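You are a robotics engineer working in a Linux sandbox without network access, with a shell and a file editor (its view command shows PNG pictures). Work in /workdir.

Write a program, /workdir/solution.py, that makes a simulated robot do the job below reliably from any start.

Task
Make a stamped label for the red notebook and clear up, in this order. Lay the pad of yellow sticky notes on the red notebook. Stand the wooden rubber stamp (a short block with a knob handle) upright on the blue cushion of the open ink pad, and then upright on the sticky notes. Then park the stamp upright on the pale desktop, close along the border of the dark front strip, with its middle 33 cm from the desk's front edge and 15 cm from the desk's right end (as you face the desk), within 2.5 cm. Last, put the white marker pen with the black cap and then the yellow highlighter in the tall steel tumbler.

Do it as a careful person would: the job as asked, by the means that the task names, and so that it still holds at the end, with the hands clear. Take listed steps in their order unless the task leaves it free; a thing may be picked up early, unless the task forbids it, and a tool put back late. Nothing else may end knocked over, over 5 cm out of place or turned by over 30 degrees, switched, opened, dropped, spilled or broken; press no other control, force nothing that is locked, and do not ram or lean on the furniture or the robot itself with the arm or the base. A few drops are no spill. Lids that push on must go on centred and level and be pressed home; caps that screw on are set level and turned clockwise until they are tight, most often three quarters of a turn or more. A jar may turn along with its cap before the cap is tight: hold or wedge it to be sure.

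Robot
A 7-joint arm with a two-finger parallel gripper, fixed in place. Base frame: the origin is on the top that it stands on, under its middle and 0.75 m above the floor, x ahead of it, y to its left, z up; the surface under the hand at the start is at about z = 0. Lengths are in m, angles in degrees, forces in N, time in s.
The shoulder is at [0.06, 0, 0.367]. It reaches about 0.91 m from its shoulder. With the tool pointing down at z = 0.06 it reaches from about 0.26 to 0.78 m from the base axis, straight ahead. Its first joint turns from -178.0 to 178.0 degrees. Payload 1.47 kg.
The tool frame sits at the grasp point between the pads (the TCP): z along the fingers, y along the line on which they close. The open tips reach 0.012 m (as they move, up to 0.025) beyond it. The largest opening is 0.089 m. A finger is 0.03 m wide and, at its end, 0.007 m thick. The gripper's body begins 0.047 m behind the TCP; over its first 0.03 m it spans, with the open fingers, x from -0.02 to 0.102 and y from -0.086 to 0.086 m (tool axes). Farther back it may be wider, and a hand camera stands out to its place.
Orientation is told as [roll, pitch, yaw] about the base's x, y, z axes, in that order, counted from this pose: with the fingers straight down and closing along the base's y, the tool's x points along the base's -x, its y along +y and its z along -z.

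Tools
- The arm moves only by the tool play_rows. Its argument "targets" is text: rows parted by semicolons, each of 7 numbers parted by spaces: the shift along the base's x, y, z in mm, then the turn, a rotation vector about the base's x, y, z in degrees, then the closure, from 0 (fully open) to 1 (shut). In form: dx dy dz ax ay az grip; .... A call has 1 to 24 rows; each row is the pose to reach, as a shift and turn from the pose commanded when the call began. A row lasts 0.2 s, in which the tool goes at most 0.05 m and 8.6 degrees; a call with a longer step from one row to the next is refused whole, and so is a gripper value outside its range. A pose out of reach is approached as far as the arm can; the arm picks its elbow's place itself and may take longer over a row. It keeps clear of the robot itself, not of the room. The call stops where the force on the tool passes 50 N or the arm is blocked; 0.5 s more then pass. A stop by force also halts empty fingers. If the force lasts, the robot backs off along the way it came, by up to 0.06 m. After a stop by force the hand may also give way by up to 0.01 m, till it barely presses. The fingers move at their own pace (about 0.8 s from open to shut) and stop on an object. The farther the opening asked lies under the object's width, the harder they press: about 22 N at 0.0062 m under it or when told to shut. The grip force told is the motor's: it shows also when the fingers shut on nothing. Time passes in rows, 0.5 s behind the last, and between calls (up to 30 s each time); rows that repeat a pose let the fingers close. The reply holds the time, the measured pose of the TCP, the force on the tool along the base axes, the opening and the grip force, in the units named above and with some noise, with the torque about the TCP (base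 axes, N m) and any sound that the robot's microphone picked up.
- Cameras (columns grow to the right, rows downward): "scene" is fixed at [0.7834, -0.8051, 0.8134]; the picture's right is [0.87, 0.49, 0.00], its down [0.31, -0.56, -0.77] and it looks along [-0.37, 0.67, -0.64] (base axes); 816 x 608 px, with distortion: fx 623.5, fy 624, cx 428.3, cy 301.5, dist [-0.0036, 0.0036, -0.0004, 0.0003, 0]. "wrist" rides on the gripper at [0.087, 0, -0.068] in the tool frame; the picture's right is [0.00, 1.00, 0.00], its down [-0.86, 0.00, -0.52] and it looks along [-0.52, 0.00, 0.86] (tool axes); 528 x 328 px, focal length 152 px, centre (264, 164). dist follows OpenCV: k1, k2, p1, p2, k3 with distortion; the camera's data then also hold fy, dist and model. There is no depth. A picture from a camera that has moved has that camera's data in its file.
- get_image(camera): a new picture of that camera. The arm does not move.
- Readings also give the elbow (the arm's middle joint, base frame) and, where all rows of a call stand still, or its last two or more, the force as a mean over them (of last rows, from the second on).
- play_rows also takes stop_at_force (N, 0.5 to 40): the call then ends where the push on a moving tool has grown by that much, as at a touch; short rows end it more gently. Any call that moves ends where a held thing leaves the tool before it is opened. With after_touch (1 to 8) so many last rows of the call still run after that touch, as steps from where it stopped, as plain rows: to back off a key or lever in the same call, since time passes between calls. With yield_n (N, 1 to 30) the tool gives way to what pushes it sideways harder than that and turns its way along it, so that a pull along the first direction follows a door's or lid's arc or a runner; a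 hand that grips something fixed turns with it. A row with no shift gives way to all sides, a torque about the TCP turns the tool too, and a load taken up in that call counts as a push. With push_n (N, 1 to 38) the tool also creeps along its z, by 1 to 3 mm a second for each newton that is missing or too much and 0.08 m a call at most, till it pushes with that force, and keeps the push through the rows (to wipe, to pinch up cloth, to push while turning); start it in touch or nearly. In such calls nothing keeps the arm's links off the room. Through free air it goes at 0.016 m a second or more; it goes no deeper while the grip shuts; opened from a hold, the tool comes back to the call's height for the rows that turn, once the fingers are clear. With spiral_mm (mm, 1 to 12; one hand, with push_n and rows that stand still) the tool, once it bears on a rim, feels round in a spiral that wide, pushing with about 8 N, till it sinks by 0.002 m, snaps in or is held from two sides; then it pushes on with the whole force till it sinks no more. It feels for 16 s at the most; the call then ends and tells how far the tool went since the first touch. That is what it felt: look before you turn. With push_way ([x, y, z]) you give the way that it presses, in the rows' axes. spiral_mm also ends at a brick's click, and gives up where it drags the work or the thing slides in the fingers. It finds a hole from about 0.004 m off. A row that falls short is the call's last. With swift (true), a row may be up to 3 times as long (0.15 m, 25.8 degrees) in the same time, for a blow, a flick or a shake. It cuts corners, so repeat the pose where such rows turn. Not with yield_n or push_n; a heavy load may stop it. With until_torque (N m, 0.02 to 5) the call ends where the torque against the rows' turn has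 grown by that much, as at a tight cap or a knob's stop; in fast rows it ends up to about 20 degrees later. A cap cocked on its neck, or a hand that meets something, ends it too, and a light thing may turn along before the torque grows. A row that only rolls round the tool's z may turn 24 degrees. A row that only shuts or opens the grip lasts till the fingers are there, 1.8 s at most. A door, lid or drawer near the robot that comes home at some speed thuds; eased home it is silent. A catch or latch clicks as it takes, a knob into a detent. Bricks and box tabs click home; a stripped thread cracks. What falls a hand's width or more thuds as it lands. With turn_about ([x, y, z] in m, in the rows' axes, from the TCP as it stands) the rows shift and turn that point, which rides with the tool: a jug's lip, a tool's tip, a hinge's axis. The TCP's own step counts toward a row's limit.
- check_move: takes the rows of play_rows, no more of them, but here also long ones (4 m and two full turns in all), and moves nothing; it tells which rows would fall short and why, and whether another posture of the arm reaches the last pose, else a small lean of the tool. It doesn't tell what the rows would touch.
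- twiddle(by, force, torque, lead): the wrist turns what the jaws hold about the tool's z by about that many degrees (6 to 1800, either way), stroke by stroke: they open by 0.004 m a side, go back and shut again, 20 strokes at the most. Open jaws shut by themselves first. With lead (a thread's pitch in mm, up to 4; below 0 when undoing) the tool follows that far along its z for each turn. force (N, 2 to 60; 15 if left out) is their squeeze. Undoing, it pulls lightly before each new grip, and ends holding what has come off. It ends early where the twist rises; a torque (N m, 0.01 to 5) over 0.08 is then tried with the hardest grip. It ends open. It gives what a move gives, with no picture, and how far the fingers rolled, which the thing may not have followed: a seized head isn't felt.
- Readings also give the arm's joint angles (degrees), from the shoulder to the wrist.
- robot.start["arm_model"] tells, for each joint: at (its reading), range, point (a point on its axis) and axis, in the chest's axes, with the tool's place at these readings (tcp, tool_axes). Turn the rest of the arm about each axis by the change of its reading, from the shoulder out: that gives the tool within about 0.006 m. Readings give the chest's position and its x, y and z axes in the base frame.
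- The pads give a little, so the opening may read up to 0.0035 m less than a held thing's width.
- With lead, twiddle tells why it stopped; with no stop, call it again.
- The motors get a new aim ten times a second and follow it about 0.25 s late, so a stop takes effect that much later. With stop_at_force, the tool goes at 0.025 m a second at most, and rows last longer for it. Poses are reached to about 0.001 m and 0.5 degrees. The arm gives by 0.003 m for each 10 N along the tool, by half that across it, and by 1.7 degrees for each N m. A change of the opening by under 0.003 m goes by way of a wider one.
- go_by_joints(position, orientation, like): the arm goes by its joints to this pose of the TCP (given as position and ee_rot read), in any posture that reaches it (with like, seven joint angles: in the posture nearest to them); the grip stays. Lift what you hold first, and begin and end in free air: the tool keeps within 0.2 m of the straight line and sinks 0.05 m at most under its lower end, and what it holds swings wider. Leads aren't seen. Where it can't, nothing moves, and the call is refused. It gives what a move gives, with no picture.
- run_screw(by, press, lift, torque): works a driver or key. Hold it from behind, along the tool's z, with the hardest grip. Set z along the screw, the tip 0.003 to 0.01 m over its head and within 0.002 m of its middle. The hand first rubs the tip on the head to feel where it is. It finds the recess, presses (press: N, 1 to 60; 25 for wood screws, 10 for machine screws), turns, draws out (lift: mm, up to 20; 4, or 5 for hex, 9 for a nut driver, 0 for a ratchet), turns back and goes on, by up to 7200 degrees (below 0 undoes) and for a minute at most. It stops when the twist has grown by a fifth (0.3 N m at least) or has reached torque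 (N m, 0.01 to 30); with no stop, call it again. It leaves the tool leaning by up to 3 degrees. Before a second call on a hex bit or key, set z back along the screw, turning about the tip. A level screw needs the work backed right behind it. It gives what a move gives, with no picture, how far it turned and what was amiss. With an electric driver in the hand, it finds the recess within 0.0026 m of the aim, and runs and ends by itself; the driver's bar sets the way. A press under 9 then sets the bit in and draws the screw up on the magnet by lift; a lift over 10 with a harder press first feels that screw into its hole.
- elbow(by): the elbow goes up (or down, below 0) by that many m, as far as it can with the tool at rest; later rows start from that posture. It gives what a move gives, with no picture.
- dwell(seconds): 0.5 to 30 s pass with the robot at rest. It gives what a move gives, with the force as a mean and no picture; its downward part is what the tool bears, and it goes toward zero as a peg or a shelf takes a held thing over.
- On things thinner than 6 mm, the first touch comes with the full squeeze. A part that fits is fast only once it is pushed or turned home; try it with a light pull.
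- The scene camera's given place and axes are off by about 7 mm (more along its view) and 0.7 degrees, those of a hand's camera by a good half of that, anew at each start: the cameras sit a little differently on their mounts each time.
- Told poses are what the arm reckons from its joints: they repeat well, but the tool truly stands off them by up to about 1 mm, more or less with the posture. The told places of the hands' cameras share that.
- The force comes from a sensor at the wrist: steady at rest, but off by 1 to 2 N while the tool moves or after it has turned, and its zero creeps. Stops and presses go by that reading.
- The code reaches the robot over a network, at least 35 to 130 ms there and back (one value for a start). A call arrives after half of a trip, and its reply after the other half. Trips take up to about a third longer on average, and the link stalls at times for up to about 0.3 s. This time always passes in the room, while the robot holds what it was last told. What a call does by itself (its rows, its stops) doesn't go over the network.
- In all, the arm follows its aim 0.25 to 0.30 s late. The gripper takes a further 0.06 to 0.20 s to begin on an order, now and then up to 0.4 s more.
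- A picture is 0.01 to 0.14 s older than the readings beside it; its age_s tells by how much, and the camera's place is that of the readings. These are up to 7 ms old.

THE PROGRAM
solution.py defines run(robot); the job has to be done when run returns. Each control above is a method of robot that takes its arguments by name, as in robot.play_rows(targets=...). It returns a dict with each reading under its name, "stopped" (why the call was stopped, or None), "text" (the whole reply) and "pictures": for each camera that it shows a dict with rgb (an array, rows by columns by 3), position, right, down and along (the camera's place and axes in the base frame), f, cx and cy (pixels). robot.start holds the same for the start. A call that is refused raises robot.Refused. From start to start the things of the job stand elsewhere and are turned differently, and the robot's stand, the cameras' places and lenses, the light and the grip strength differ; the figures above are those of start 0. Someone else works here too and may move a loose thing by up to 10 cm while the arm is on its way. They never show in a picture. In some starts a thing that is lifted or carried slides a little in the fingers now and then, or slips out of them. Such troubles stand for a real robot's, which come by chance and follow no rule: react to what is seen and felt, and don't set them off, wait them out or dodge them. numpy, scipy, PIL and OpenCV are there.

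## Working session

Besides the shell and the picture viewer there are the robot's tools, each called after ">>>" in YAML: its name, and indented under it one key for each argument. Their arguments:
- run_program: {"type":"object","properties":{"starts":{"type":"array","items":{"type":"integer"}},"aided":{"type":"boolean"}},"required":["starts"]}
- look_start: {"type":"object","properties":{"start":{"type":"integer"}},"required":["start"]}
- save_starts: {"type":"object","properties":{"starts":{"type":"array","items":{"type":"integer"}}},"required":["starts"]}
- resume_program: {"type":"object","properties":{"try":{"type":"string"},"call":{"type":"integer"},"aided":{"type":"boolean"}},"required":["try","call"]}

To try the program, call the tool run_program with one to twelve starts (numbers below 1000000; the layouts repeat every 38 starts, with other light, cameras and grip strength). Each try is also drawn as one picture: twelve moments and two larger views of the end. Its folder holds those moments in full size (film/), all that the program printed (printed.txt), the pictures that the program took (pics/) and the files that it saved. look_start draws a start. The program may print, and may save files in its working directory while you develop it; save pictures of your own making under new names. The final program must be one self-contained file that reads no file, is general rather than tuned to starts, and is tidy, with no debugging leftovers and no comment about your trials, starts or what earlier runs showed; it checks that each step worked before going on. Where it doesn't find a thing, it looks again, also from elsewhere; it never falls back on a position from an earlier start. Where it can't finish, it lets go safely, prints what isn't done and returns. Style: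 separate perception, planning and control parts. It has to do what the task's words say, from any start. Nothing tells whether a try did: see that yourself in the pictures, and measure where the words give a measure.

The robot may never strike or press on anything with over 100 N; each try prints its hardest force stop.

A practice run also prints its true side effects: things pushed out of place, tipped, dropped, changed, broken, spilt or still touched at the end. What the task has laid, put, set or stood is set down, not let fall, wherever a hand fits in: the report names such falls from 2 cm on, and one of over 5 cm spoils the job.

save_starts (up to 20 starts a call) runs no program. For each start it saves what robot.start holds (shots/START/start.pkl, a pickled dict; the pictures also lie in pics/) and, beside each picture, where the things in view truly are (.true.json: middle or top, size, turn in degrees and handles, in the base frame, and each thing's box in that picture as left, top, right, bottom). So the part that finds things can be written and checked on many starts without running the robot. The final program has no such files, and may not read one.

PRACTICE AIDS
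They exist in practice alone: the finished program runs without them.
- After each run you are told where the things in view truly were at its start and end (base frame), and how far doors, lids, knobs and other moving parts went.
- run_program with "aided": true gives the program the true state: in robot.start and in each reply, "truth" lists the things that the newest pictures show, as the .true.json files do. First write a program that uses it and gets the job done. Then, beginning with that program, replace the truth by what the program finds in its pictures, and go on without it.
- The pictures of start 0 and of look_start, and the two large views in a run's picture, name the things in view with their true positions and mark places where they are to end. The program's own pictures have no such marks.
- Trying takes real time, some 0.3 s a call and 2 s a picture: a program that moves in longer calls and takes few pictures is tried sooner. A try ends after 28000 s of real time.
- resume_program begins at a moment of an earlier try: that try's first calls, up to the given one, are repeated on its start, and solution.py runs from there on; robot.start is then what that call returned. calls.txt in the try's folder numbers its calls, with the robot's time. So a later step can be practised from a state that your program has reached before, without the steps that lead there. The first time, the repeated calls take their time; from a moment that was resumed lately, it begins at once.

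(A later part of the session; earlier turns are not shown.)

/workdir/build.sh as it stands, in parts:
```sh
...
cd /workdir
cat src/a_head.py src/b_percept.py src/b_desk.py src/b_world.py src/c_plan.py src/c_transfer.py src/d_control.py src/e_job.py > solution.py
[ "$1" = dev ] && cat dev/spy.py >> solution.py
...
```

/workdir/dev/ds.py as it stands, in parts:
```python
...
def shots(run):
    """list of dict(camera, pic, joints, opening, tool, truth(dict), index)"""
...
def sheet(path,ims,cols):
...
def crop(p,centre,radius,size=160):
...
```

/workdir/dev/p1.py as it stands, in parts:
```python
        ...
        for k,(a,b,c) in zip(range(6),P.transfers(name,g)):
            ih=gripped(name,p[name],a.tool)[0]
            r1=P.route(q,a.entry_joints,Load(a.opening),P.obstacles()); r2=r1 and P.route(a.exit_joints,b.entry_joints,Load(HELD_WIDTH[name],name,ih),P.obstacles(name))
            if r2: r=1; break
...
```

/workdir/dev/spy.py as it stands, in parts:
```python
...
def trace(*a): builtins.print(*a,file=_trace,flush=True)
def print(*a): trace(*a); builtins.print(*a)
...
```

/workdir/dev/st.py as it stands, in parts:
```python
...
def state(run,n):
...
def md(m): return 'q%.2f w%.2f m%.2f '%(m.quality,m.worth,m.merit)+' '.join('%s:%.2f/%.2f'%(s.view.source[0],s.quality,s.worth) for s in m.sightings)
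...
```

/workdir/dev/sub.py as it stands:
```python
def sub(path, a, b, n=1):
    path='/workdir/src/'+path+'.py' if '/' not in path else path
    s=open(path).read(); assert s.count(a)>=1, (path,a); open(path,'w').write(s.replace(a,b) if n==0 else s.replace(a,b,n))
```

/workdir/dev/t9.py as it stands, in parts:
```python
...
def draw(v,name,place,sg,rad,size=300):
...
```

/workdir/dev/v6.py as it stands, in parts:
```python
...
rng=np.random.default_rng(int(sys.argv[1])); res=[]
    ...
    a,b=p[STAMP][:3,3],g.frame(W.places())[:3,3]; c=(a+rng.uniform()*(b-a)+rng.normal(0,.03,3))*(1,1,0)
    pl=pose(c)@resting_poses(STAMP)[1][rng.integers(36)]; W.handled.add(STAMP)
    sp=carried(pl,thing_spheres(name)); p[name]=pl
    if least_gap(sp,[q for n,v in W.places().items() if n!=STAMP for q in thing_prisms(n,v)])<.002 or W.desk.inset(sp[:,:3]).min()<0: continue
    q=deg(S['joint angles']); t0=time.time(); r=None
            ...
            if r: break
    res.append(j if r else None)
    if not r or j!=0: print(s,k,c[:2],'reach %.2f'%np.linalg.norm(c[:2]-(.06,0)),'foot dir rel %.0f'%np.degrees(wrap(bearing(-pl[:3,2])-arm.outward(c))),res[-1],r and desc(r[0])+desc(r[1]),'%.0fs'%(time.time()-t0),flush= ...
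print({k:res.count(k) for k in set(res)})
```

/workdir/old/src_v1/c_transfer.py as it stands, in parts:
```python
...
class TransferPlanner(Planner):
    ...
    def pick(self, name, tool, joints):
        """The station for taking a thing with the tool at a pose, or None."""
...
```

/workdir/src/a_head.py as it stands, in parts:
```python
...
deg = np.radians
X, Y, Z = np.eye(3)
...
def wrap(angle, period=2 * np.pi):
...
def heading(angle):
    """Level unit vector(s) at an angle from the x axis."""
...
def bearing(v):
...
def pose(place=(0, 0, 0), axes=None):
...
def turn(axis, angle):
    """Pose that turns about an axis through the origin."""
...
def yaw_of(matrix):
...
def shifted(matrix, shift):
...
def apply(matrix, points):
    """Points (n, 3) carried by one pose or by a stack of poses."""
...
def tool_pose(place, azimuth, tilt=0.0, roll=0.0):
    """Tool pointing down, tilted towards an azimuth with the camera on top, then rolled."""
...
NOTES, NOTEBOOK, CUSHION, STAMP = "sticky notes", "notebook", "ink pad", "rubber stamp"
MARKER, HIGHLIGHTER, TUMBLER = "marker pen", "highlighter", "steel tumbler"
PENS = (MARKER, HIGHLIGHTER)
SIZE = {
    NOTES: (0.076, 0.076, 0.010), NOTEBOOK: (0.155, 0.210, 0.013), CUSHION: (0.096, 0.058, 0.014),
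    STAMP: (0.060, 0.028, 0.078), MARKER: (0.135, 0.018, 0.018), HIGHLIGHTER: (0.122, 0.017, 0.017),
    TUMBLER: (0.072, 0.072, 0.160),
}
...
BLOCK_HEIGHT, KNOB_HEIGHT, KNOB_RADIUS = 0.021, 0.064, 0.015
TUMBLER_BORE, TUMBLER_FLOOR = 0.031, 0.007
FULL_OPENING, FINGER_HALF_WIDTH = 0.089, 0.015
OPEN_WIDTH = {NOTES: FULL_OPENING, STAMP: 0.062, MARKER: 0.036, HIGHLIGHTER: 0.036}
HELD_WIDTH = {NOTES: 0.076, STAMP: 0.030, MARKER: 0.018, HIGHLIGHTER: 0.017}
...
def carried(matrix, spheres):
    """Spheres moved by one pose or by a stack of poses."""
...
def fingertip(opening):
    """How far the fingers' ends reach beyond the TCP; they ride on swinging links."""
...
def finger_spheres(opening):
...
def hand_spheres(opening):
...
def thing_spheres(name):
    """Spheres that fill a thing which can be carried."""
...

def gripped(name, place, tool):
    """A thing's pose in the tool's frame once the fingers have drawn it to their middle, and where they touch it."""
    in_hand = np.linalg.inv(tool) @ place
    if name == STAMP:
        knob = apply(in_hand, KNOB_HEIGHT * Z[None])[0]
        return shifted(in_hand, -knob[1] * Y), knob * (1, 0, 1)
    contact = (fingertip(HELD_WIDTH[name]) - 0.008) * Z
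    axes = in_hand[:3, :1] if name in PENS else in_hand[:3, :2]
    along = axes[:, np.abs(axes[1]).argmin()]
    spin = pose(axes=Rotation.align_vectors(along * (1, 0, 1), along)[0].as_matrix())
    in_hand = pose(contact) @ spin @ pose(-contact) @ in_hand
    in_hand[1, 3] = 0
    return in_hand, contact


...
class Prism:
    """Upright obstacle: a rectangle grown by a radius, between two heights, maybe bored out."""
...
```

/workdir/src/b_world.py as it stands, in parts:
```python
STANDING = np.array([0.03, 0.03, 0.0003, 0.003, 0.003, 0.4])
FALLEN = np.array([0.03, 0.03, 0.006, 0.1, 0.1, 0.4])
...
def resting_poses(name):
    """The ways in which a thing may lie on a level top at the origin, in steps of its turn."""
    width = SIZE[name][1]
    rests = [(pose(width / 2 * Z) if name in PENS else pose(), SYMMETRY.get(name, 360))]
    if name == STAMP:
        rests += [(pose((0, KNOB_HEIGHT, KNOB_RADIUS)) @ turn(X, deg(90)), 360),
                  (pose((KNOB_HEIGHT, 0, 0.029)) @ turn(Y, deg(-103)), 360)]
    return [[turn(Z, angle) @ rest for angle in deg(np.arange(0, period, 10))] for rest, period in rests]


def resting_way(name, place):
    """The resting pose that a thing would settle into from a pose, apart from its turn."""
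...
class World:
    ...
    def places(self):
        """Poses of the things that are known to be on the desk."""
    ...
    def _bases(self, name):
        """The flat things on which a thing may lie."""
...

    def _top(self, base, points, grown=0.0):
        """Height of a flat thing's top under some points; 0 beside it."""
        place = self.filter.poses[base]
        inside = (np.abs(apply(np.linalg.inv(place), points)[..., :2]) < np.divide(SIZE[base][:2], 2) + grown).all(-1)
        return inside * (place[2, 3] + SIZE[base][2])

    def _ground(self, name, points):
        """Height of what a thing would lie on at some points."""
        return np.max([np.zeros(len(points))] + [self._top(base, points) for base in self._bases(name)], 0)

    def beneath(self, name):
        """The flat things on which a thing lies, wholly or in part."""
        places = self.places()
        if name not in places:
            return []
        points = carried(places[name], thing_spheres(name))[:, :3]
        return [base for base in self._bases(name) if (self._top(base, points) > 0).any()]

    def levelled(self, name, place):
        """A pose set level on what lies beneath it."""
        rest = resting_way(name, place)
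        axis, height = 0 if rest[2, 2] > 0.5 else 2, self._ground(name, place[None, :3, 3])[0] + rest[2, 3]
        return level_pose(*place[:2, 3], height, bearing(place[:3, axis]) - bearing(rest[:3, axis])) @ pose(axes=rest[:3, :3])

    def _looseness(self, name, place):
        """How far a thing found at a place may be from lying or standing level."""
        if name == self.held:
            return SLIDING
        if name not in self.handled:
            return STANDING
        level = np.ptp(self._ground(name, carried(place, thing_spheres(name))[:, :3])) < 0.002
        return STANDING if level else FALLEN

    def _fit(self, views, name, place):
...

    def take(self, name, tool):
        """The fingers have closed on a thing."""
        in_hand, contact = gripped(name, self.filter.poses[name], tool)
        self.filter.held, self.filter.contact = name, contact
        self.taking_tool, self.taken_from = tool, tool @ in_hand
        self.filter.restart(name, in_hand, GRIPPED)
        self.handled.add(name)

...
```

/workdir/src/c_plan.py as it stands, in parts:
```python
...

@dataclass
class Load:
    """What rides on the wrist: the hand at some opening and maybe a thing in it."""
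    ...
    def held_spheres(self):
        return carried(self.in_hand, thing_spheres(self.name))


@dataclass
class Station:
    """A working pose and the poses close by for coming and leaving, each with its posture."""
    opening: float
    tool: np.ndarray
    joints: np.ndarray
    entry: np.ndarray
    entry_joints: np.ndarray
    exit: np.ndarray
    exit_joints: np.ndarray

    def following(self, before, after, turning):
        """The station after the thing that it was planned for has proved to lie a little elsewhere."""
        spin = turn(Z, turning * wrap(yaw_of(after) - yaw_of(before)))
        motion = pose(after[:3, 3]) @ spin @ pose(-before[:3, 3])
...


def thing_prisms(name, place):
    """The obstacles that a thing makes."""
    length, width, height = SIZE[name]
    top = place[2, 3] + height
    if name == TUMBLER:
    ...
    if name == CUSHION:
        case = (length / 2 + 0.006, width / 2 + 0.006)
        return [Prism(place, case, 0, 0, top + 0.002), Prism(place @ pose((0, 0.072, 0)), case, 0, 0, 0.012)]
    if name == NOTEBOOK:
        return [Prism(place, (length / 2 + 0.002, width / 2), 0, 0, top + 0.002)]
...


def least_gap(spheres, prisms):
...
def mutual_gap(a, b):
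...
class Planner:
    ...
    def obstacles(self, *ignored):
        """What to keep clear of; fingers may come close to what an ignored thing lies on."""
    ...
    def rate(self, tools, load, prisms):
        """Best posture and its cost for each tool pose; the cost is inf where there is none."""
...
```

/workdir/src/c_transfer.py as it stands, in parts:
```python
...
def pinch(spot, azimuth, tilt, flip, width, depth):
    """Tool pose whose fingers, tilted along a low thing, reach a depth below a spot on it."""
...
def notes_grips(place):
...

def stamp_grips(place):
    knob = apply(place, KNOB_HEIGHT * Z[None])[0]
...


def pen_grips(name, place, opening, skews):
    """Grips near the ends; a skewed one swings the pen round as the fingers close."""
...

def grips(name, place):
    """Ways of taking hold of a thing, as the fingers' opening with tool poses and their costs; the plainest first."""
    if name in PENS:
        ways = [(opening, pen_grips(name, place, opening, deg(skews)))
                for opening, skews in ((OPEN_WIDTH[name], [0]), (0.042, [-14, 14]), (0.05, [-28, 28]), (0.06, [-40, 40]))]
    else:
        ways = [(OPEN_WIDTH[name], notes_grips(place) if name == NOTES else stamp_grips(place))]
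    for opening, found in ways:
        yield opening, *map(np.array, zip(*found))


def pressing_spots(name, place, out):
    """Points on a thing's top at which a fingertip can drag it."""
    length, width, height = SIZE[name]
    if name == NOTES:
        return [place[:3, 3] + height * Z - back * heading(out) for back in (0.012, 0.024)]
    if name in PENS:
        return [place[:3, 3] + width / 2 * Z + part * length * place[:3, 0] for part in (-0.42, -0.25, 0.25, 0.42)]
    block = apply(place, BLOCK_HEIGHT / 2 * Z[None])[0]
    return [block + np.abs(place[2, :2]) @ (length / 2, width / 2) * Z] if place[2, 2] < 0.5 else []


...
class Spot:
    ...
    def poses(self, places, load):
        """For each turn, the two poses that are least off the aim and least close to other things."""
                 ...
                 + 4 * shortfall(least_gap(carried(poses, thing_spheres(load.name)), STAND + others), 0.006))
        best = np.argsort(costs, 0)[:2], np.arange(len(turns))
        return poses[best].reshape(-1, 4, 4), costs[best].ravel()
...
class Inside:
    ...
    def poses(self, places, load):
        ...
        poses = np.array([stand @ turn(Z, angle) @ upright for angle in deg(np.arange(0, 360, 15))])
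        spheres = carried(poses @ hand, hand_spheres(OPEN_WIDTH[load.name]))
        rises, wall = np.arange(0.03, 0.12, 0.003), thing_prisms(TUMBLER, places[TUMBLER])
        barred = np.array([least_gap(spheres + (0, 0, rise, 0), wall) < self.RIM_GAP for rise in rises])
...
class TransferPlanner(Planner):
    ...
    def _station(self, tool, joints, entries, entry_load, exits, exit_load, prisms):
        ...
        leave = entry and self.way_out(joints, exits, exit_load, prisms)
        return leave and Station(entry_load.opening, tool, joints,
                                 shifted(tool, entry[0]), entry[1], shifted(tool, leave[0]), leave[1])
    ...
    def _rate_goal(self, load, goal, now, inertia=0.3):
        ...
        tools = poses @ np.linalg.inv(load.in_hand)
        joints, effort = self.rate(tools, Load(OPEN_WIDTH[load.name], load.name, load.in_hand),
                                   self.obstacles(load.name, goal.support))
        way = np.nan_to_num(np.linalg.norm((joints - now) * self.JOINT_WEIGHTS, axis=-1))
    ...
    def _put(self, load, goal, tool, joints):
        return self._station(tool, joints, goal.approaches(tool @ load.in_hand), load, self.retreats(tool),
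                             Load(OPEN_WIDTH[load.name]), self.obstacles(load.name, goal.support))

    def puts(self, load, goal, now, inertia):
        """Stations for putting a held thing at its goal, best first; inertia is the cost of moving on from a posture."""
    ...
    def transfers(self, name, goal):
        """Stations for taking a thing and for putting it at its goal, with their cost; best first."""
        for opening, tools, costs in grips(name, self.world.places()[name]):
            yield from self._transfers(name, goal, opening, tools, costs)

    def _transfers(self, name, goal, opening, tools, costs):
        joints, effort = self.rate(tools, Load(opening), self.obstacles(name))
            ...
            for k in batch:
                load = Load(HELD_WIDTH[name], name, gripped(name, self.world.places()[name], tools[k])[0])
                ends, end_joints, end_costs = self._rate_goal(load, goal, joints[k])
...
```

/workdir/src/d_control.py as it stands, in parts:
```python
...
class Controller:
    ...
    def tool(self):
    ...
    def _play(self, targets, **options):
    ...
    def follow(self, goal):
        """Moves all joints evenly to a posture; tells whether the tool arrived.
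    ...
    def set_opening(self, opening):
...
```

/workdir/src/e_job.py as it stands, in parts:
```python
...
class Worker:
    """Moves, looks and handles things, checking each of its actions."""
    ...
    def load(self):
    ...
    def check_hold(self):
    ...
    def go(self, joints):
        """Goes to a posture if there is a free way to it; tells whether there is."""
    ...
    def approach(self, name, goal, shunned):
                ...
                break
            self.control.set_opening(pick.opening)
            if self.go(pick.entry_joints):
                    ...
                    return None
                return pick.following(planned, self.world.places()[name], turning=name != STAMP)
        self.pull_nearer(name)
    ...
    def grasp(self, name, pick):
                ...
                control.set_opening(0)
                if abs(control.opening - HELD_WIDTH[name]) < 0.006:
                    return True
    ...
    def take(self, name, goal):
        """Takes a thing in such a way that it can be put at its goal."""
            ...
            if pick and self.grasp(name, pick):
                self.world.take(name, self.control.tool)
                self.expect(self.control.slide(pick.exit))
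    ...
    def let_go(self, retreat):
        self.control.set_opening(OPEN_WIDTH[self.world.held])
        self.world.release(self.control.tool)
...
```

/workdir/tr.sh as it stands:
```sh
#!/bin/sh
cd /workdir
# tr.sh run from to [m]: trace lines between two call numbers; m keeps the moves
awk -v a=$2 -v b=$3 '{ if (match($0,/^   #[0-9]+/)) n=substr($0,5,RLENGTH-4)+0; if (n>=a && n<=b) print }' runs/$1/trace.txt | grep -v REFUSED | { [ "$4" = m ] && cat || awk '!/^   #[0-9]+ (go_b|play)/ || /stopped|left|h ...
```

```bash
cd /workdir && ./tr.sh 015_start10 38 80 m | cut -c1-150 | head -70
```

```text
#38 look w 0.2s sticky e[-1,0,0] y88/-92 t1/0
bring 
#39 go_b t75.8 p[807,-315,189] F[0.1,-0.3,-0.4] g76.0/22 q[-22,59,-3,65,46,23,-58] dq1  
#40 go_b t78.5 p[478,-153,87] F[-0.5,-1.0,-1.2] g76.0/22 q[-26,36,-9,114,44,63,-154] dq2  
#42 look ws 0.9s notebo e[2,-4,-1] y106/-74 t1/0 | sticky e[0,-1,3] y176/-4 t1/3
#43 play t80.7 p[478,-152,88] F[-0.3,-1.1,-1.0] g76.0/22 q[-27,33,-9,119,51,58,-151]  
#44 play t82.8 p[478,-152,50] F[-0.1,0.1,-0.3] g76.0/22 q[-28,39,-7,117,54,55,-154]  
#45 play t85.0 p[478,-153,41] F[0.1,0.0,0.8] g76.0/22 q[-28,40,-7,116,54,55,-155] stopped in row 8
let_go 
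#46 play t86.0 p[478,-153,41] F[0.2,0.1,0.0] g88.8/0 q[-28,40,-7,116,54,55,-155]  
#47 play t87.5 p[468,-196,94] F[0.2,-0.1,-0.1] g88.8/0 q[-31,35,-10,115,48,62,-152]  
#48 look w 0.1s sticky e[0,-1,0] y166/-14 t0/0
STEP rubber stamp ink pad 199
find rubber stamp
#49 go_b t91.5 p[821,-216,180] F[0.1,1.0,0.0] g88.8/0 q[-16,60,0,58,0,36,0] dq0  
#50 look w 0.1s rubber e[-2,0,1] y0/0 t0/0
approach rubber stamp
#51 play t93.4 p[821,-217,180] F[-0.1,1.1,0.3] g62.0/0 q[-16,60,0,59,0,36,0]  
#52 go_b t95.1 p[818,-217,118] F[0.5,1.1,0.5] g62.0/0 q[-17,62,1,78,1,-6,-2] dq4  
#53 look w 0.2s rubber e[-2,0,1] y0/0 t0/0
grasp rubber stamp
#54 play t96.1 p[817,-216,118] F[0.5,1.3,0.5] g62.0/0 q[-17,62,1,79,1,-6,-2]  
#55 play t99.6 p[865,-229,69] F[-0.1,0.0,0.2] g62.0/0 q[-16,83,1,47,1,5,-2]  
#56 look w 0.2s rubber e[-2,0,1] y-0/0 t0/0
#57 play t101.2 p[865,-229,69] F[-0.5,-0.2,1.9] g29.2/22 q[-16,83,1,48,1,5,-2]  
#58 play t102.6 p[865,-229,114] F[0.1,-0.1,0.0] g0.0/12 q[-16,75,1,55,1,5,-2]  
#59 play t104.0 p[865,-229,114] F[-0.2,-0.1,0.0] g62.0/0 q[-16,74,1,56,1,5,-2]  
Trouble: the rubber stamp slipped out of the fingers.
withdraw 
#60 play t107.5 p[817,-216,163] F[0.0,0.1,0.0] g62.0/0 q[-17,56,1,82,1,-3,-2]  
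find rubber stamp
#61 go_b t109.2 p[821,-216,179] F[-0.3,-0.2,-0.3] g62.0/0 q[-16,60,0,59,0,36,0] dq0  
#62 look w 0.4s rubber e[-2,0,0] y-0/-1 t0/0
approach rubber stamp
#63 go_b t111.8 p[818,-215,118] F[-0.2,-0.2,1.0] g62.0/0 q[-17,62,1,79,1,-6,-2] dq2  
#64 look w 0.8s rubber e[-2,0,0] y-0/-1 t0/0
grasp rubber stamp
#65 play t113.5 p[818,-214,118] F[-0.1,0.1,0.0] g62.0/0 q[-17,62,1,79,1,-6,-2]  
#66 play t117.0 p[866,-227,69] F[0.1,0.2,-0.1] g62.0/0 q[-16,83,1,47,1,5,-2]  
#67 look w 0.7s rubber e[-2,0,0] y-0/-1 t0/0
#68 play t119.1 p[866,-227,69] F[-0.1,0.2,0.2] g29.2/21 q[-16,83,1,47,1,5,-2]  
#69 play t120.5 p[865,-227,113] F[0.1,0.1,-0.4] g29.2/22 q[-16,74,1,56,1,5,-2]  
#70 look w 0.3s rubber e[-1,0,1] y-0/-1 t0/0
bring 
#71 go_b t123.0 p[685,91,132] F[0.2,-0.8,-0.5] g29.2/22 q[-10,44,4,113,-57,-27,25] dq2  
#73 look ws 0.9s rubber e[0,0,0] y44/44 t1/0 | ink pa e[0,0,0] y-135/-135 t1/None
#74 play t125.1 p[684,91,133] F[0.3,-0.8,-0.2] g29.2/22 q[-11,44,5,112,-59,-26,25]  
#75 play t127.2 p[684,91,101] F[-0.2,0.1,-0.3] g0.0/18 q[-8,49,2,111,-54,-30,21] stopped in row 2: the held thing left the tool; the commande 
#76 play t128.6 p[684,91,101] F[-0.2,-0.3,0.0] g61.6/0 q[-8,49,2,111,-54,-30,21]  
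Trouble: the rubber stamp slipped out of the fingers.
withdraw 
#77 play t132.1 p[641,67,151] F[0.2,0.1,-0.1] g61.6/0 q[-12,37,2,123,-59,-31,23]  
find rubber stamp
#78 go_b t134.2 p[638,85,194] F[-0.2,0.5,-0.3] g61.6/0 q[8,21,0,125,0,10,0] dq0  
adopt rubber stamp e[0,-1,-10] y47/48 t90/101
#79 look w 1.0s rubber e[0,-1,-10] y47/48 t90/101
```

```bash
cd /workdir && ./tr.sh 015_start19 50 100 | cut -c1-150 | head -50
```

```text
#51 look w 0.5s rubber e[-1,1,0] y85/86 t0/0
STEP rubber stamp sticky notes 209
find rubber stamp
#53 look w 0.5s rubber e[0,1,0] y85/86 t0/0
approach rubber stamp
#55 look w 0.5s rubber e[-1,1,0] y85/86 t0/0
grasp rubber stamp
#58 look w 0.8s rubber e[-1,1,0] y85/86 t0/0
#61 look w 0.2s rubber e[-2,0,-1] y85/86 t2/0
bring 
#62 go_b t112.8 p[621,-258,140] F[-0.6,-3.0,0.6] g0.0/21 q[-20,48,1,77,-17,64,130] dq10 the held thing left the tool; the commanded pose is now the  
Trouble: the rubber stamp slipped out of the fingers.
withdraw 
find rubber stamp
#65 look w 0.5s rubber UNSEEN e[-232,-221,29] y-41/-159 t0/108
#66 look s 0.4s rubber UNSEEN e[-232,-221,29] y-41/-159 t0/108
#68 look w 0.3s rubber UNSEEN e[-232,-221,29] y-41/-159 t0/108
#69 look s 0.5s rubber UNSEEN e[-232,-221,29] y-41/-159 t0/108
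adopt rubber stamp e[1,-3,-3] y24/-159 t103/108
#74 look w 0.6s rubber e[0,-1,-3] y23/-159 t103/108
approach rubber stamp
pull_nearer rubber stamp
#77 look w 0.5s rubber e[0,-1,-3] y22/-159 t103/108
#79 play t136.3 p[825,-52,89] F[0.0,0.0,0.0] g0.0/23 q[-4,62,0,74,0,14,0] stopped in row 7
find rubber stamp
#83 look w 0.5s rubber e[-4,-1,-3] y22/-159 t103/108
approach rubber stamp
pull_nearer rubber stamp
#85 look w 0.5s rubber e[-3,-1,-3] y22/-159 t103/108
#87 play t149.2 p[827,-50,89] F[-0.1,0.1,1.2] g0.0/23 q[-3,63,-1,73,0,15,1] stopped in row 9
find rubber stamp
#91 look w 0.3s rubber e[-4,0,-3] y22/-159 t103/108
approach rubber stamp
pull_nearer rubber stamp
#93 look w 0.5s rubber e[-3,0,-3] y22/-159 t103/108
#95 play t161.9 p[829,-49,88] F[0.2,-0.1,0.9] g0.0/23 q[-3,63,-1,72,0,15,1] stopped in row 9
find rubber stamp
#99 look w 0.4s rubber e[-5,-1,-3] y22/-159 t103/108
approach rubber stamp
pull_nearer rubber stamp
```

```bash
cd /workdir && ./tr.sh 015_start10 79 90 | cut -c1-150 | head -12; ./tr.sh 015_start19 76 83 m | cut -c1-150; cd dev; export OMP_NUM_THREADS=1; python3 - <<'E'
from st import *
ims=[]
for run,ns in (('015_start10',(79,)),('015_start19',(74,77))):
    for n in ns:
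        W,vs,so,T=state(run,n); p=W.places()[STAMP]; m=W._fit(vs,STAMP,p); print(run,n,md(m),T[STAMP], p)
        ims.append(draw(vs[0],STAMP,p,m.sightings[0],.1,330))
    S,sh=shots(run); sc=[s for s in sh if s['camera']=='scene' and s['index']>=ns[0]-5][0]; print(sc['index']); ims.append(crop(sc['pic'],T[STAMP]['centre'],.1,330))
sheet('/tmp/ex.jpg',ims,3)
E
```

```text
#79 look w 1.0s rubber e[0,-1,-10] y47/48 t90/101
#81 look ws 1.1s rubber e[1,0,-10] y46/48 t90/101
approach rubber stamp
pull_nearer rubber stamp
Trouble: the rubber stamp is out of reach.
withdraw 
find rubber stamp
#84 look w 0.4s rubber e[0,0,-10] y46/48 t90/101
approach rubber stamp
pull_nearer rubber stamp
Trouble: the rubber stamp is out of reach.
withdraw 
#76 go_b t132.2 p[792,-49,145] F[-0.7,0.5,-0.2] g0.0/22 q[-3,49,-1,88,0,13,0] dq2  
#77 look w 0.5s rubber e[0,-1,-3] y22/-159 t103/108
#78 play t134.2 p[820,-50,95] F[-0.6,0.4,-0.6] g0.0/23 q[-3,60,0,76,0,13,0]  
#79 play t136.3 p[825,-52,89] F[0.0,0.0,0.0] g0.0/23 q[-4,62,0,74,0,14,0] stopped in row 7
#80 play t140.0 p[764,-46,50] F[-0.1,-0.1,0.0] g0.0/23 q[-3,58,0,92,0,0,0]  
#81 play t141.3 p[764,-47,89] F[0.1,-0.1,-0.1] g0.0/23 q[-3,52,0,95,0,3,0]  
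find rubber stamp
#82 go_b t142.7 p[766,-51,209] F[0.0,-0.1,-0.1] g0.0/23 q[-4,38,0,92,0,25,0] dq0  
#83 look w 0.5s rubber e[-4,-1,-3] y22/-159 t103/108
approach rubber stamp
pull_nearer rubber stamp
015_start10 79 q0.00 w1.00 m-0.40 w:0.00/1.00 {'name': 'rubber stamp', 'centre': [0.739, 0.045, 0.025], 'size': [0.062, 0.03, 0.078], 'yaw': 48.0, 'tilt': 101, 'foot_top_z': [0.002, 0.047]} [[ 0.71  -0.704  0.     0.688]
 [ 0.704  0.71   0.     0.093]
 [ 0.     0.     1.     0.014]
 [ 0.     0.     0.     1.   ]]
81
015_start19 74 q0.78 w1.00 m0.38 w:0.78/1.00 {'name': 'rubber stamp', 'centre': [0.852, -0.039, 0.023], 'size': [0.062, 0.03, 0.078], 'yaw': -159.0, 'tilt': 108, 'foot_top_z': [-0.018, 0.065]} [[ 0.206  0.409  0.889  0.818]
 [ 0.093 -0.913  0.398 -0.057]
 [ 0.974  0.    -0.226  0.029]
 [ 0.     0.     0.     1.   ]]
015_start19 77 q0.72 w1.00 m0.32 w:0.72/1.00 {'name': 'rubber stamp', 'centre': [0.852, -0.039, 0.023], 'size': [0.062, 0.03, 0.078], 'yaw': -159.0, 'tilt': 108, 'foot_top_z': [-0.018, 0.065]} [[ 0.209  0.385  0.899  0.817]
 [ 0.088 -0.923  0.375 -0.055]
 [ 0.974  0.    -0.227  0.029]
 [ 0.     0.     0.     1.   ]]
69
```

View /tmp/ex.jpg

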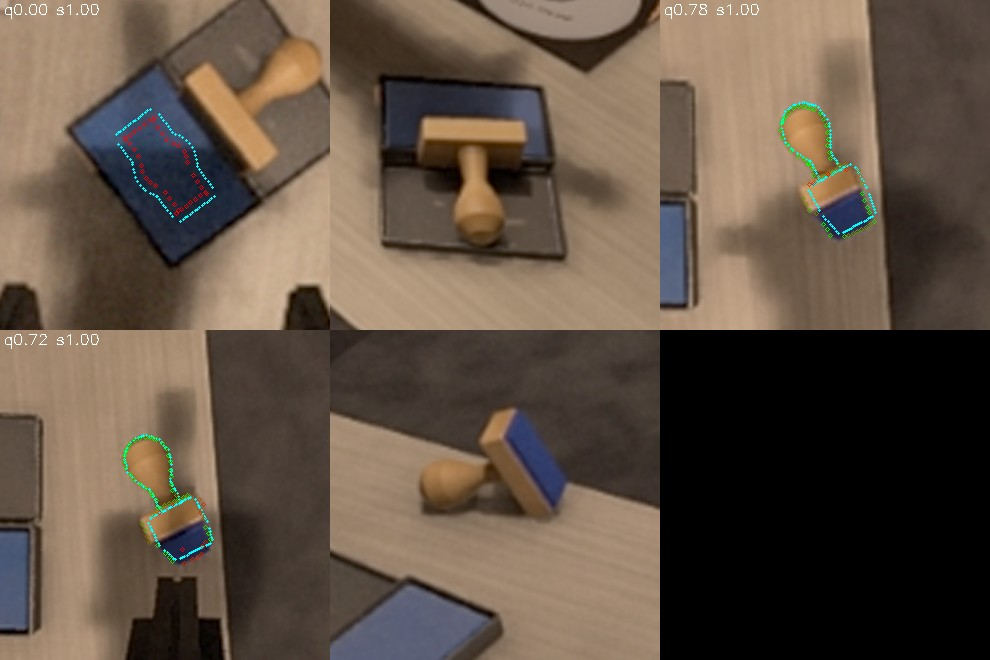

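```bash
cd /workdir/dev && export OMP_NUM_THREADS=1 OPENBLAS_NUM_THREADS=1 && python3 - <<'E'
from sub import sub
def between(path,a,b,new):
    p='/workdir/src/'+path+'.py'; s=open(p).read(); i=s.index(a); j=s.index(b,i); open(p,'w').write(s[:i]+new+s[j:])
open('sub.py','a').write('''
def between(path,a,b,new):
    p='/workdir/src/'+path+'.py'; s=open(p).read(); i=s.index(a); j=s.index(b,i) if b else len(s); open(p,'w').write(s[:i]+new+s[j:])
''')
between('a_head','def gripped(','@dataclass\nclass Prism','''def gripped(name, place, tool, width):
    """A thing's pose in the tool's frame once the fingers have drawn it to their middle, and where they touch it."""
    in_hand, contact = np.linalg.inv(tool) @ place, (fingertip(width) - 0.008) * Z
    middle = np.zeros(3)
    if name == STAMP:
        knob, middle = apply(in_hand, KNOB_HEIGHT * Z[None])[0], BLOCK_HEIGHT / 2 * Z
        if np.linalg.norm(knob - contact) < 0.025:
            return shifted(in_hand, -knob[1] * Y), knob * (1, 0, 1)
    axis = in_hand[:3, 0 if name in PENS else np.abs(in_hand[1, :3]).argmax()]
    spin = Rotation.align_vectors(axis * ((1, 0, 1) if name in PENS else (0, 1, 0)), axis)[0].as_matrix()
    in_hand = pose(contact, spin) @ pose(-contact) @ in_hand
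    return shifted(in_hand, -apply(in_hand, middle[None])[0, 1] * Y), contact


''')
sub('a_head','''TUMBLER_BORE, TUMBLER_FLOOR''','''CASE_HALF, LID_OFFSET, LID_FLOOR, LID_RIM = (0.054, 0.036), 0.072, 0.005, 0.012
TUMBLER_BORE, TUMBLER_FLOOR''')
sub('c_plan','''        case = (length / 2 + 0.006, width / 2 + 0.006)
        return [Prism(place, case, 0, 0, top + 0.002), Prism(place @ pose((0, 0.072, 0)), case, 0, 0, 0.012)]
''','''        return [Prism(place, CASE_HALF, 0, 0, top + 0.002), Prism(place @ pose(LID_OFFSET * Y), CASE_HALF, 0, 0, place[2, 3] + LID_RIM)]
''')
sub('b_world','(pose((KNOB_HEIGHT, 0, 0.029)) @ turn(Y, deg(-103)), 360)','(pose((0.061, 0, 0.035)) @ turn(Y, deg(-108)), 360)')
between('b_world','    def _top(self','    def beneath(','''    def _top(self, base, points, grown=0.0):
        """Height of a flat thing's top under some points; 0 beside it."""
        place = self.filter.poses[base]
        tops = [(0, np.divide(SIZE[base][:2], 2), SIZE[base][2])]
        if base == CUSHION:
            tops = [(0, CASE_HALF, SIZE[base][2]), (LID_OFFSET, CASE_HALF, LID_FLOOR)]
        local = apply(np.linalg.inv(place), points)[..., :2]
        return np.max([(np.abs(local - (0, offset)) < np.add(half, grown)).all(-1) * (place[2, 3] + height)
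                       for offset, half, height in tops], 0)

    def _ground(self, name, points, grown=0.0):
        """Height of what a thing would lie on at some points."""
        return np.max([np.zeros(len(points))] + [self._top(base, points, grown) for base in self._bases(name)], 0)

''')
sub('b_world','''        level = np.ptp(self._ground(name, carried(place, thing_spheres(name))[:, :3])) < 0.002
        return STANDING if level else FALLEN
''','''        points = carried(place, thing_spheres(name))[:, :3]
        low, high = self._ground(name, points).min(), self._ground(name, points, 0.005).max()
        return STANDING if high - low < 0.002 and abs(low - LID_FLOOR) > 0.002 else FALLEN
''')
sub('b_world','''        rest = resting_way(name, place)
        axis, height = 0 if rest[2, 2] > 0.5 else 2, self._ground(name, place[None, :3, 3])[0] + rest[2, 3]
''','''        rest = resting_way(name, place)
        axis, height = 0 if rest[2, 2] > 0.5 else 2, self._ground(name, place[None, :3, 3])[0] + rest[2, 3]
''')
sub('b_world','def take(self, name, tool):','def take(self, name, tool, width):')
sub('b_world','gripped(name, self.filter.poses[name], tool)','gripped(name, self.filter.poses[name], tool, width)')
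sub('c_plan','''        return carried(self.in_hand, thing_spheres(self.name))
''','''        return carried(self.in_hand, thing_spheres(self.name))

    def loosened(self):
        """The load with the fingers opened for letting go."""
        return replace(self, opening=min(self.opening + OPEN_WIDTH[self.name] - HELD_WIDTH[self.name], FULL_OPENING))
''')
sub('c_plan','''each with its posture."""
    opening: float
''','''each with its posture and the fingers' opening."""
    entry_opening: float
    exit_opening: float
''')
between('c_transfer','def stamp_grips(','def pen_grips(','''def standing_grips(place):
    knob = apply(place, KNOB_HEIGHT * Z[None])[0]
    for azimuth, tilt, deep in itertools.product(deg(np.arange(0, 360, 15)), deg([0, 15, 30, 45, 58]), (0.006, 0.016)):
        yield tool_pose(knob, azimuth, tilt) @ pose(-deep * Z), 0.5 * tilt + 100 * (deep - 0.006)


def clear_of(spheres, openings, found):
    """Those of some grips whose hand keeps off some spheres as it closes."""
    hand = np.vstack([hand_spheres(opening) for opening in openings])
    return [(tool, cost) for tool, cost in found if mutual_gap(carried(tool, hand), spheres) > -0.002]


def knob_grips(place, opening):
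    """Grips on a fallen stamp's knob."""
    knob, width = apply(place, KNOB_HEIGHT * Z[None])[0], HELD_WIDTH[STAMP]
    found = [(pinch(knob, bearing(-place[:3, 2]) + skew, tilt, flip, width, depth),
              abs(tilt - deg(45)) + 2 * abs(skew) + 300 * (0.012 - depth))
             for skew, tilt, flip, depth in itertools.product(
                 deg([0, -20, 20]), deg([-20, 0, 20, 32, 45, 58]), (0, np.pi), (0.012, 0.008))]
    return clear_of(carried(place, thing_spheres(STAMP)[:-2]), (opening, width), found)


def block_grips(place, axis, opening):
    """Grips on a fallen stamp's block, across one of its axes."""
    half, found = np.divide(BLOCK, 2), []
    top = apply(place, half[2] * Z[None])[0] + np.abs(place[2, :3]) @ half * Z
    for side, skew, tilt, back, depth in itertools.product(
            deg([90, -90]), deg([0, -18, 18]), deg([0, 20, 35, 48, 58]), (0, 0.75), (0.022, 0.012)):
        way = heading(bearing(place[:3, axis]) + side)
        spot = top - back * (np.abs(way @ place[:3, :3]) @ half) * way
        found.append((pinch(spot, bearing(way) + skew, tilt, 0, BLOCK[axis], depth),
                      tilt + 5 * abs(skew) + back + 100 * (0.022 - depth)))
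    return clear_of(carried(place, thing_spheres(STAMP)[-2:]), (opening, BLOCK[axis]), found)


''')
between('c_transfer','def grips(name','def pressing_spots(','''def grips(name, place):
    """Ways of taking hold of a thing, the plainest first: the fingers' opening before and after, tool poses and costs."""
    opening, width = OPEN_WIDTH[name], HELD_WIDTH[name]
    if name in PENS:
        ways = [(opening, width, list(pen_grips(name, place, opening, deg(skews))))
                for opening, skews in ((opening, [0]), (0.042, [-14, 14]), (0.05, [-28, 28]), (0.06, [-40, 40]))]
    elif name == NOTES:
        ways = [(opening, width, list(notes_grips(place)))]
    elif place[2, 2] > np.cos(deg(40)):
        ways = [(opening, width, list(standing_grips(place)))]
    else:
        ways = [(0.052, width, knob_grips(place, 0.052))]
        ways += [(BLOCK[axis] + 0.028, BLOCK[axis], block_grips(place, axis, BLOCK[axis] + 0.028))
                 for axis in (1, 0, 2) if abs(place[2, axis]) < 0.4]
    return [(opening, width, *map(np.array, zip(*found))) for opening, width, found in ways if found]


''')
sub('c_transfer','''    block = apply(place, BLOCK_HEIGHT / 2 * Z[None])[0]
    return [block + np.abs(place[2, :2]) @ (length / 2, width / 2) * Z] if place[2, 2] < 0.5 else []
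''','''    return [apply(place, BLOCK_HEIGHT / 2 * Z[None])[0] + width / 2 * Z] if abs(place[2, 1]) > 0.9 else []
''')
sub('a_head','''CASE_HALF, LID''','''BLOCK = (*SIZE[STAMP][:2], BLOCK_HEIGHT)
CASE_HALF, LID''')
sub('c_transfer','''        best = np.argsort(costs, 0)''','''        fingers = carried(np.linalg.inv(load.in_hand), finger_spheres(load.opening))
        if self.base and (fingers[:, 2] - fingers[:, 3]).min() < -0.004:
            costs += np.inf
        best = np.argsort(costs, 0)''')
sub('c_transfer','hand_spheres(OPEN_WIDTH[load.name]))\n        rises','hand_spheres(load.loosened().opening))\n        rises')
sub('c_transfer','Station(entry_load.opening, tool, joints,','Station(entry_load.opening, exit_load.opening, tool, joints,')
sub('c_transfer','''self.rate(tools, Load(OPEN_WIDTH[load.name], load.name, load.in_hand),
                                   self.obstacles(load.name, goal.support))''','''self.rate(tools, load.loosened(), self.obstacles(load.name, goal.support))''')
sub('c_transfer','Load(OPEN_WIDTH[load.name]), self.obstacles(load.name, goal.support))','Load(load.loosened().opening), self.obstacles(load.name, goal.support))')
sub('c_transfer','''        for opening, tools, costs in grips(name, self.world.places()[name]):
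            yield from self._transfers(name, goal, opening, tools, costs)

    def _transfers(self, name, goal, opening, tools, costs):''','''        for way in grips(name, self.world.places()[name]):
            yield from self._transfers(name, goal, *way)

    def _transfers(self, name, goal, opening, width, tools, costs):''')
sub('c_transfer','Load(HELD_WIDTH[name], name, gripped(name, self.world.places()[name], tools[k])[0])','Load(width, name, gripped(name, self.world.places()[name], tools[k], width)[0])')
sub('e_job','set_opening(pick.opening)','set_opening(pick.entry_opening)',0)
sub('e_job','abs(control.opening - HELD_WIDTH[name]) < 0.006','abs(control.opening - pick.exit_opening) < 0.006')
sub('e_job','self.world.take(name, self.control.tool)','self.world.take(name, self.control.tool, pick.exit_opening)')
sub('e_job','self.control.set_opening(OPEN_WIDTH[self.world.held])','self.control.set_opening(self.load.loosened().opening)')
sub('e_job','turning=name != STAMP)','turning=name != STAMP or planned[2, 2] < 0.7)')
for f in ('p1','v3','v4'):
    p='/workdir/dev/%s.py'%f; s=open(p).read()
    open(p,'w').write(s.replace('a.tool)[0]','a.tool,a.exit_opening)[0]').replace('a.opening','a.entry_opening'))
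sub('/workdir/dev/v6.py',"pl=pose(c)@resting_poses(STAMP)[1][rng.integers(36)]; W.handled.add(STAMP)","w=1+(rng.uniform()<.3); pl=pose(c+W._ground(STAMP,c[None])[0]*Z)@resting_poses(STAMP)[w][rng.integers(36)]; W.handled.add(STAMP)")
sub('/workdir/dev/v6.py',"least_gap(sp,[q for n,v in W.places().items() if n!=STAMP for q in thing_prisms(n,v)])<.002","least_gap(sp,[q for n,v in W.places().items() if n!=STAMP for q in thing_prisms(n,v)])<-.008")
sub('/workdir/dev/v6.py',"if not r or j!=0: print(s,k,c[:2],","if not r or j not in (0,2): print(s,k,w,pl[:3,3],W.beneath(STAMP),")
sub('/workdir/dev/v6.py',"res.append(j if r else None)","res.append((j,round(r[0].exit_opening,3)) if r else None)")
E
grep -n "def following" -A6 ../src/c_plan.py; (python3 v6.py 1 150 > o1.txt &  python3 v6.py 3 150 > o2.txt; wait); cat o1.txt o2.txt
```

```text
34:    def following(self, before, after, turning):
35-        """The station after the thing that it was planned for has proved to lie a little elsewhere."""
36-        spin = turn(Z, turning * wrap(yaw_of(after) - yaw_of(before)))
37-        motion = pose(after[:3, 3]) @ spin @ pose(-before[:3, 3])
38-        return replace(self, tool=motion @ self.tool, entry=motion @ self.entry, exit=motion @ self.exit)
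39-
40-
{(0, 0.028): 1, (0, 0.06): 4, (2, 0.028): 2, (2, 0.021): 2, (2, 0.06): 1, (2, 0.03): 9, (0, 0.03): 131}
{(0, 0.028): 1, (0, 0.06): 4, (2, 0.028): 1, (2, 0.06): 4, (2, 0.03): 12, (0, 0.03): 128}
```

```bash
cd /workdir/dev && python3 - <<'E'
from sub import sub
sub('c_plan','spin = turn(Z, turning * wrap(yaw_of(after) - yaw_of(before)))','spin = turn(Z, turning * Rotation.from_matrix(after[:3, :3] @ before[:3, :3].T).as_rotvec()[2])')
E
cat > chaos.py <<'E'


# Development only: lets go of the held thing on its way, to practise picking up fallen things.
_rng=np.random.default_rng(); _drops={}
_bring=Worker.bring
def _dropping(J,goal):
    name=J.world.held; c=J.control; key=(name,goal.base,round(getattr(goal,'tolerance',0),3))
    if key not in _drops and getattr(goal,'tolerance',0)!=.05 and _rng.uniform()<CHAOS[name]:
        _drops[key]=1
        st=next(J.planner.puts(J.load,goal,c.joints,.3),None)
        route=st and J.planner.route(c.joints,st.entry_joints,J.load,J.planner.obstacles())
        if route:
            k=_rng.integers(len(route))
            for q in route[:k]: c.follow(q)
            c.follow(c.joints+_rng.uniform(.1,.95)*(route[k]-c.joints))
            trace('   CHAOS drop',name,c.tool[:3,3].round(3))
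            c.closure=0.; kick=heading(_rng.uniform(0,7))
            c._play([shifted(c.aim,.004*k*kick) for k in (1,2,3,4)]); c.set_opening(0); J.check_hold()
    return _bring(J,goal)
Worker.bring=_dropping
CHAOS={NOTES:.5,STAMP:.8,MARKER:.7,HIGHLIGHTER:.7}
E
cd .. && cat > build.sh <<'E'
#!/bin/sh
cd /workdir
cat src/a_head.py src/b_percept.py src/b_desk.py src/b_world.py src/c_plan.py src/c_transfer.py src/d_control.py src/e_job.py > solution.py
[ -n "$1" ] && cat dev/spy.py >> solution.py
[ "$1" = chaos ] && cat dev/chaos.py >> solution.py
python3 -c "import ast;ast.parse(open('solution.py').read())" && wc -l solution.py
E
./build.sh dev
```

```text
2232 solution.py
```

>>> run_program:
  starts: [10,19,8]
  aided: true

```text
start 10: the program ran to its end; ended at 293 s after 194 calls; force stops 0; side effects: none; picture: runs/016_start10/film.png
truly, at the start (base frame, m): sticky notes middle [0.805, -0.359, 0.005], turned -90.0 degrees; notebook middle [0.476, -0.148, 0.007], turned -74.0 degrees; rubber stamp middle [0.871, -0.23, 0.039], turned 0.0 degrees; ink pad top [0.689, 0.094, 0.014], turned -135.0 degrees; desk right wing top [0.1, 0.02, 0.0], turned 0.0 degrees; marker pen middle [0.205, -0.085, 0.009], turned 173.0 degrees; steel tumbler middle [0.452, 0.098, 0.08], turned 97.0 degrees; highlighter middle [0.428, -0.009, 0.009], turned -3.0 degrees
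truly, at the end (base frame, m): sticky notes middle [0.477, -0.154, 0.018], turned -64.0 degrees; notebook middle [0.476, -0.148, 0.007], turned -74.0 degrees; rubber stamp middle [0.797, -0.057, 0.039], turned -3.0 degrees; ink pad top [0.689, 0.094, 0.014], turned -135.0 degrees; desk right wing top [0.1, 0.02, 0.0], turned 0.0 degrees; steel tumbler middle [0.452, 0.098, 0.08], turned 97.0 degrees
truly, parts that move: disc write button slides from 0 (shut) to 2 (open) mm: -0 at the start, -0 to -0 on the way, -0 at the end; black disc case lid turns from 0 (shut) to 170 (open) degrees: -0 at the start, -0 to -0 on the way, -0 at the end; right charger spring contact slides from 0 (shut) to 4 (open) mm: -0 at the start, -0 to -0 on the way, -0 at the end; white disc case lid turns from 0 (shut) to 170 (open) degrees: -0 at the start, -0 to -0 on the way, -0 at the end; disc writer lid turns from 0 (shut) to 100 (open) degrees: -0 at the start, -0 to -0 on the way, -0 at the end; left charger spring contact slides from 0 (shut) to 4 (open) mm: -0 at the start, -0 to -0 on the way, -0 at the end
Trouble: the rubber stamp slipped out of the fingers.
Trouble: the marker pen couldn't be lined up.

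start 19: the program ran to its end; ended at 121 s after 72 calls; force stops 0; side effects: stamp tipped; picture: runs/016_start19/film.png
truly, at the start (base frame, m): sticky notes middle [0.791, -0.31, 0.005], turned 10.0 degrees; notebook middle [0.58, -0.285, 0.007], turned -57.0 degrees; rubber stamp middle [0.67, 0.06, 0.039], turned 0.0 degrees; ink pad top [0.81, 0.102, 0.014], turned -95.0 degrees; desk right wing top [0.2, 0.02, 0.0], turned 0.0 degrees; marker pen middle [0.424, 0.113, 0.009], turned -116.0 degrees; steel tumbler middle [0.361, -0.056, 0.08], turned -174.0 degrees; highlighter middle [0.224, -0.008, 0.009], turned 23.0 degrees
truly, at the end (base frame, m): sticky notes middle [0.582, -0.287, 0.018], turned 32.0 degrees; notebook middle [0.58, -0.285, 0.007], turned -57.0 degrees; rubber stamp middle [0.878, 0.089, 0.025], turned 82.0 degrees; ink pad top [0.81, 0.102, 0.014], turned -95.0 degrees; desk right wing top [0.2, 0.02, 0.0], turned 0.0 degrees; marker pen middle [0.424, 0.113, 0.009], turned -116.0 degrees; steel tumbler middle [0.361, -0.056, 0.08], turned -174.0 degrees; highlighter middle [0.224, -0.008, 0.009], turned 23.0 degrees
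truly, parts that move: disc write button slides from 0 (shut) to 2 (open) mm: -0 at the start, -0 to -0 on the way, -0 at the end; left charger spring contact slides from 0 (shut) to 4 (open) mm: -0 at the start, -0 to -0 on the way, -0 at the end; right charger spring contact slides from 0 (shut) to 4 (open) mm: -0 at the start, -0 to -0 on the way, -0 at the end; disc writer lid turns from 0 (shut) to 100 (open) degrees: -0 at the start, -0 to -0 on the way, -0 at the end; black disc case lid turns from 0 (shut) to 170 (open) degrees: -0 at the start, -0 to -0 on the way, -0 at the end; white disc case lid turns from 0 (shut) to 170 (open) degrees: -0 at the start, -0 to -0 on the way, -0 at the end
Trouble: the rubber stamp slipped out of the fingers.
Trouble: the rubber stamp is out of reach.
Trouble: the rubber stamp is out of reach.
Trouble: the rubber stamp is out of reach.
Trouble: the rubber stamp is out of reach.
Trouble: the rubber stamp is out of reach.
Trouble: the rubber stamp is out of reach.
Trouble: the rubber stamp is out of reach.
Trouble: the rubber stamp is out of reach.
Trouble: the rubber stamp is out of reach.
Not done: stand the stamp on the ink pad.
Not done: stand the stamp on the sticky notes.
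Not done: park the stamp.
Not done: put the marker pen in the tumbler.
Not done: put the highlighter in the tumbler.

start 8: the program ran to its end; ended at 231 s after 149 calls; force stops 0; side effects: none; picture: runs/016_start8/film.png
truly, at the start (base frame, m): sticky notes middle [0.599, -0.182, 0.005], turned 0.0 degrees; notebook middle [0.562, -0.339, 0.007], turned 89.0 degrees; rubber stamp middle [0.655, -0.09, 0.039], turned 0.0 degrees; ink pad top [0.623, 0.02, 0.014], turned -84.0 degrees; desk right wing top [0.1, 0.02, 0.0], turned 0.0 degrees; marker pen middle [0.342, -0.015, 0.009], turned -140.0 degrees; steel tumbler middle [0.496, 0.079, 0.08], turned 106.0 degrees; highlighter middle [0.304, 0.091, 0.009], turned 157.0 degrees
truly, at the end (base frame, m): sticky notes middle [0.562, -0.337, 0.018], turned -1.0 degrees; notebook middle [0.562, -0.339, 0.007], turned 89.0 degrees; rubber stamp middle [0.8, -0.06, 0.039], turned 1.0 degrees; ink pad top [0.623, 0.02, 0.014], turned -84.0 degrees; desk right wing top [0.1, 0.02, 0.0], turned 0.0 degrees; marker pen middle [0.508, 0.077, 0.072], turned 168.0 degrees; steel tumbler middle [0.496, 0.079, 0.08], turned 106.0 degrees; highlighter middle [0.477, 0.092, 0.065], turned 71.0 degrees
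truly, parts that move: right charger spring contact slides from 0 (shut) to 4 (open) mm: -0 at the start, -0 to -0 on the way, -0 at the end; disc write button slides from 0 (shut) to 2 (open) mm: -0 at the start, -0 to -0 on the way, -0 at the end; black disc case lid turns from 0 (shut) to 170 (open) degrees: -0 at the start, -0 to -0 on the way, -0 at the end; white disc case lid turns from 0 (shut) to 170 (open) degrees: -0 at the start, -0 to -0 on the way, -0 at the end; left charger spring contact slides from 0 (shut) to 4 (open) mm: -0 at the start, -0 to -0 on the way, -0 at the end; disc writer lid turns from 0 (shut) to 100 (open) degrees: -0 at the start, -0 to -0 on the way, -0 at the end
```

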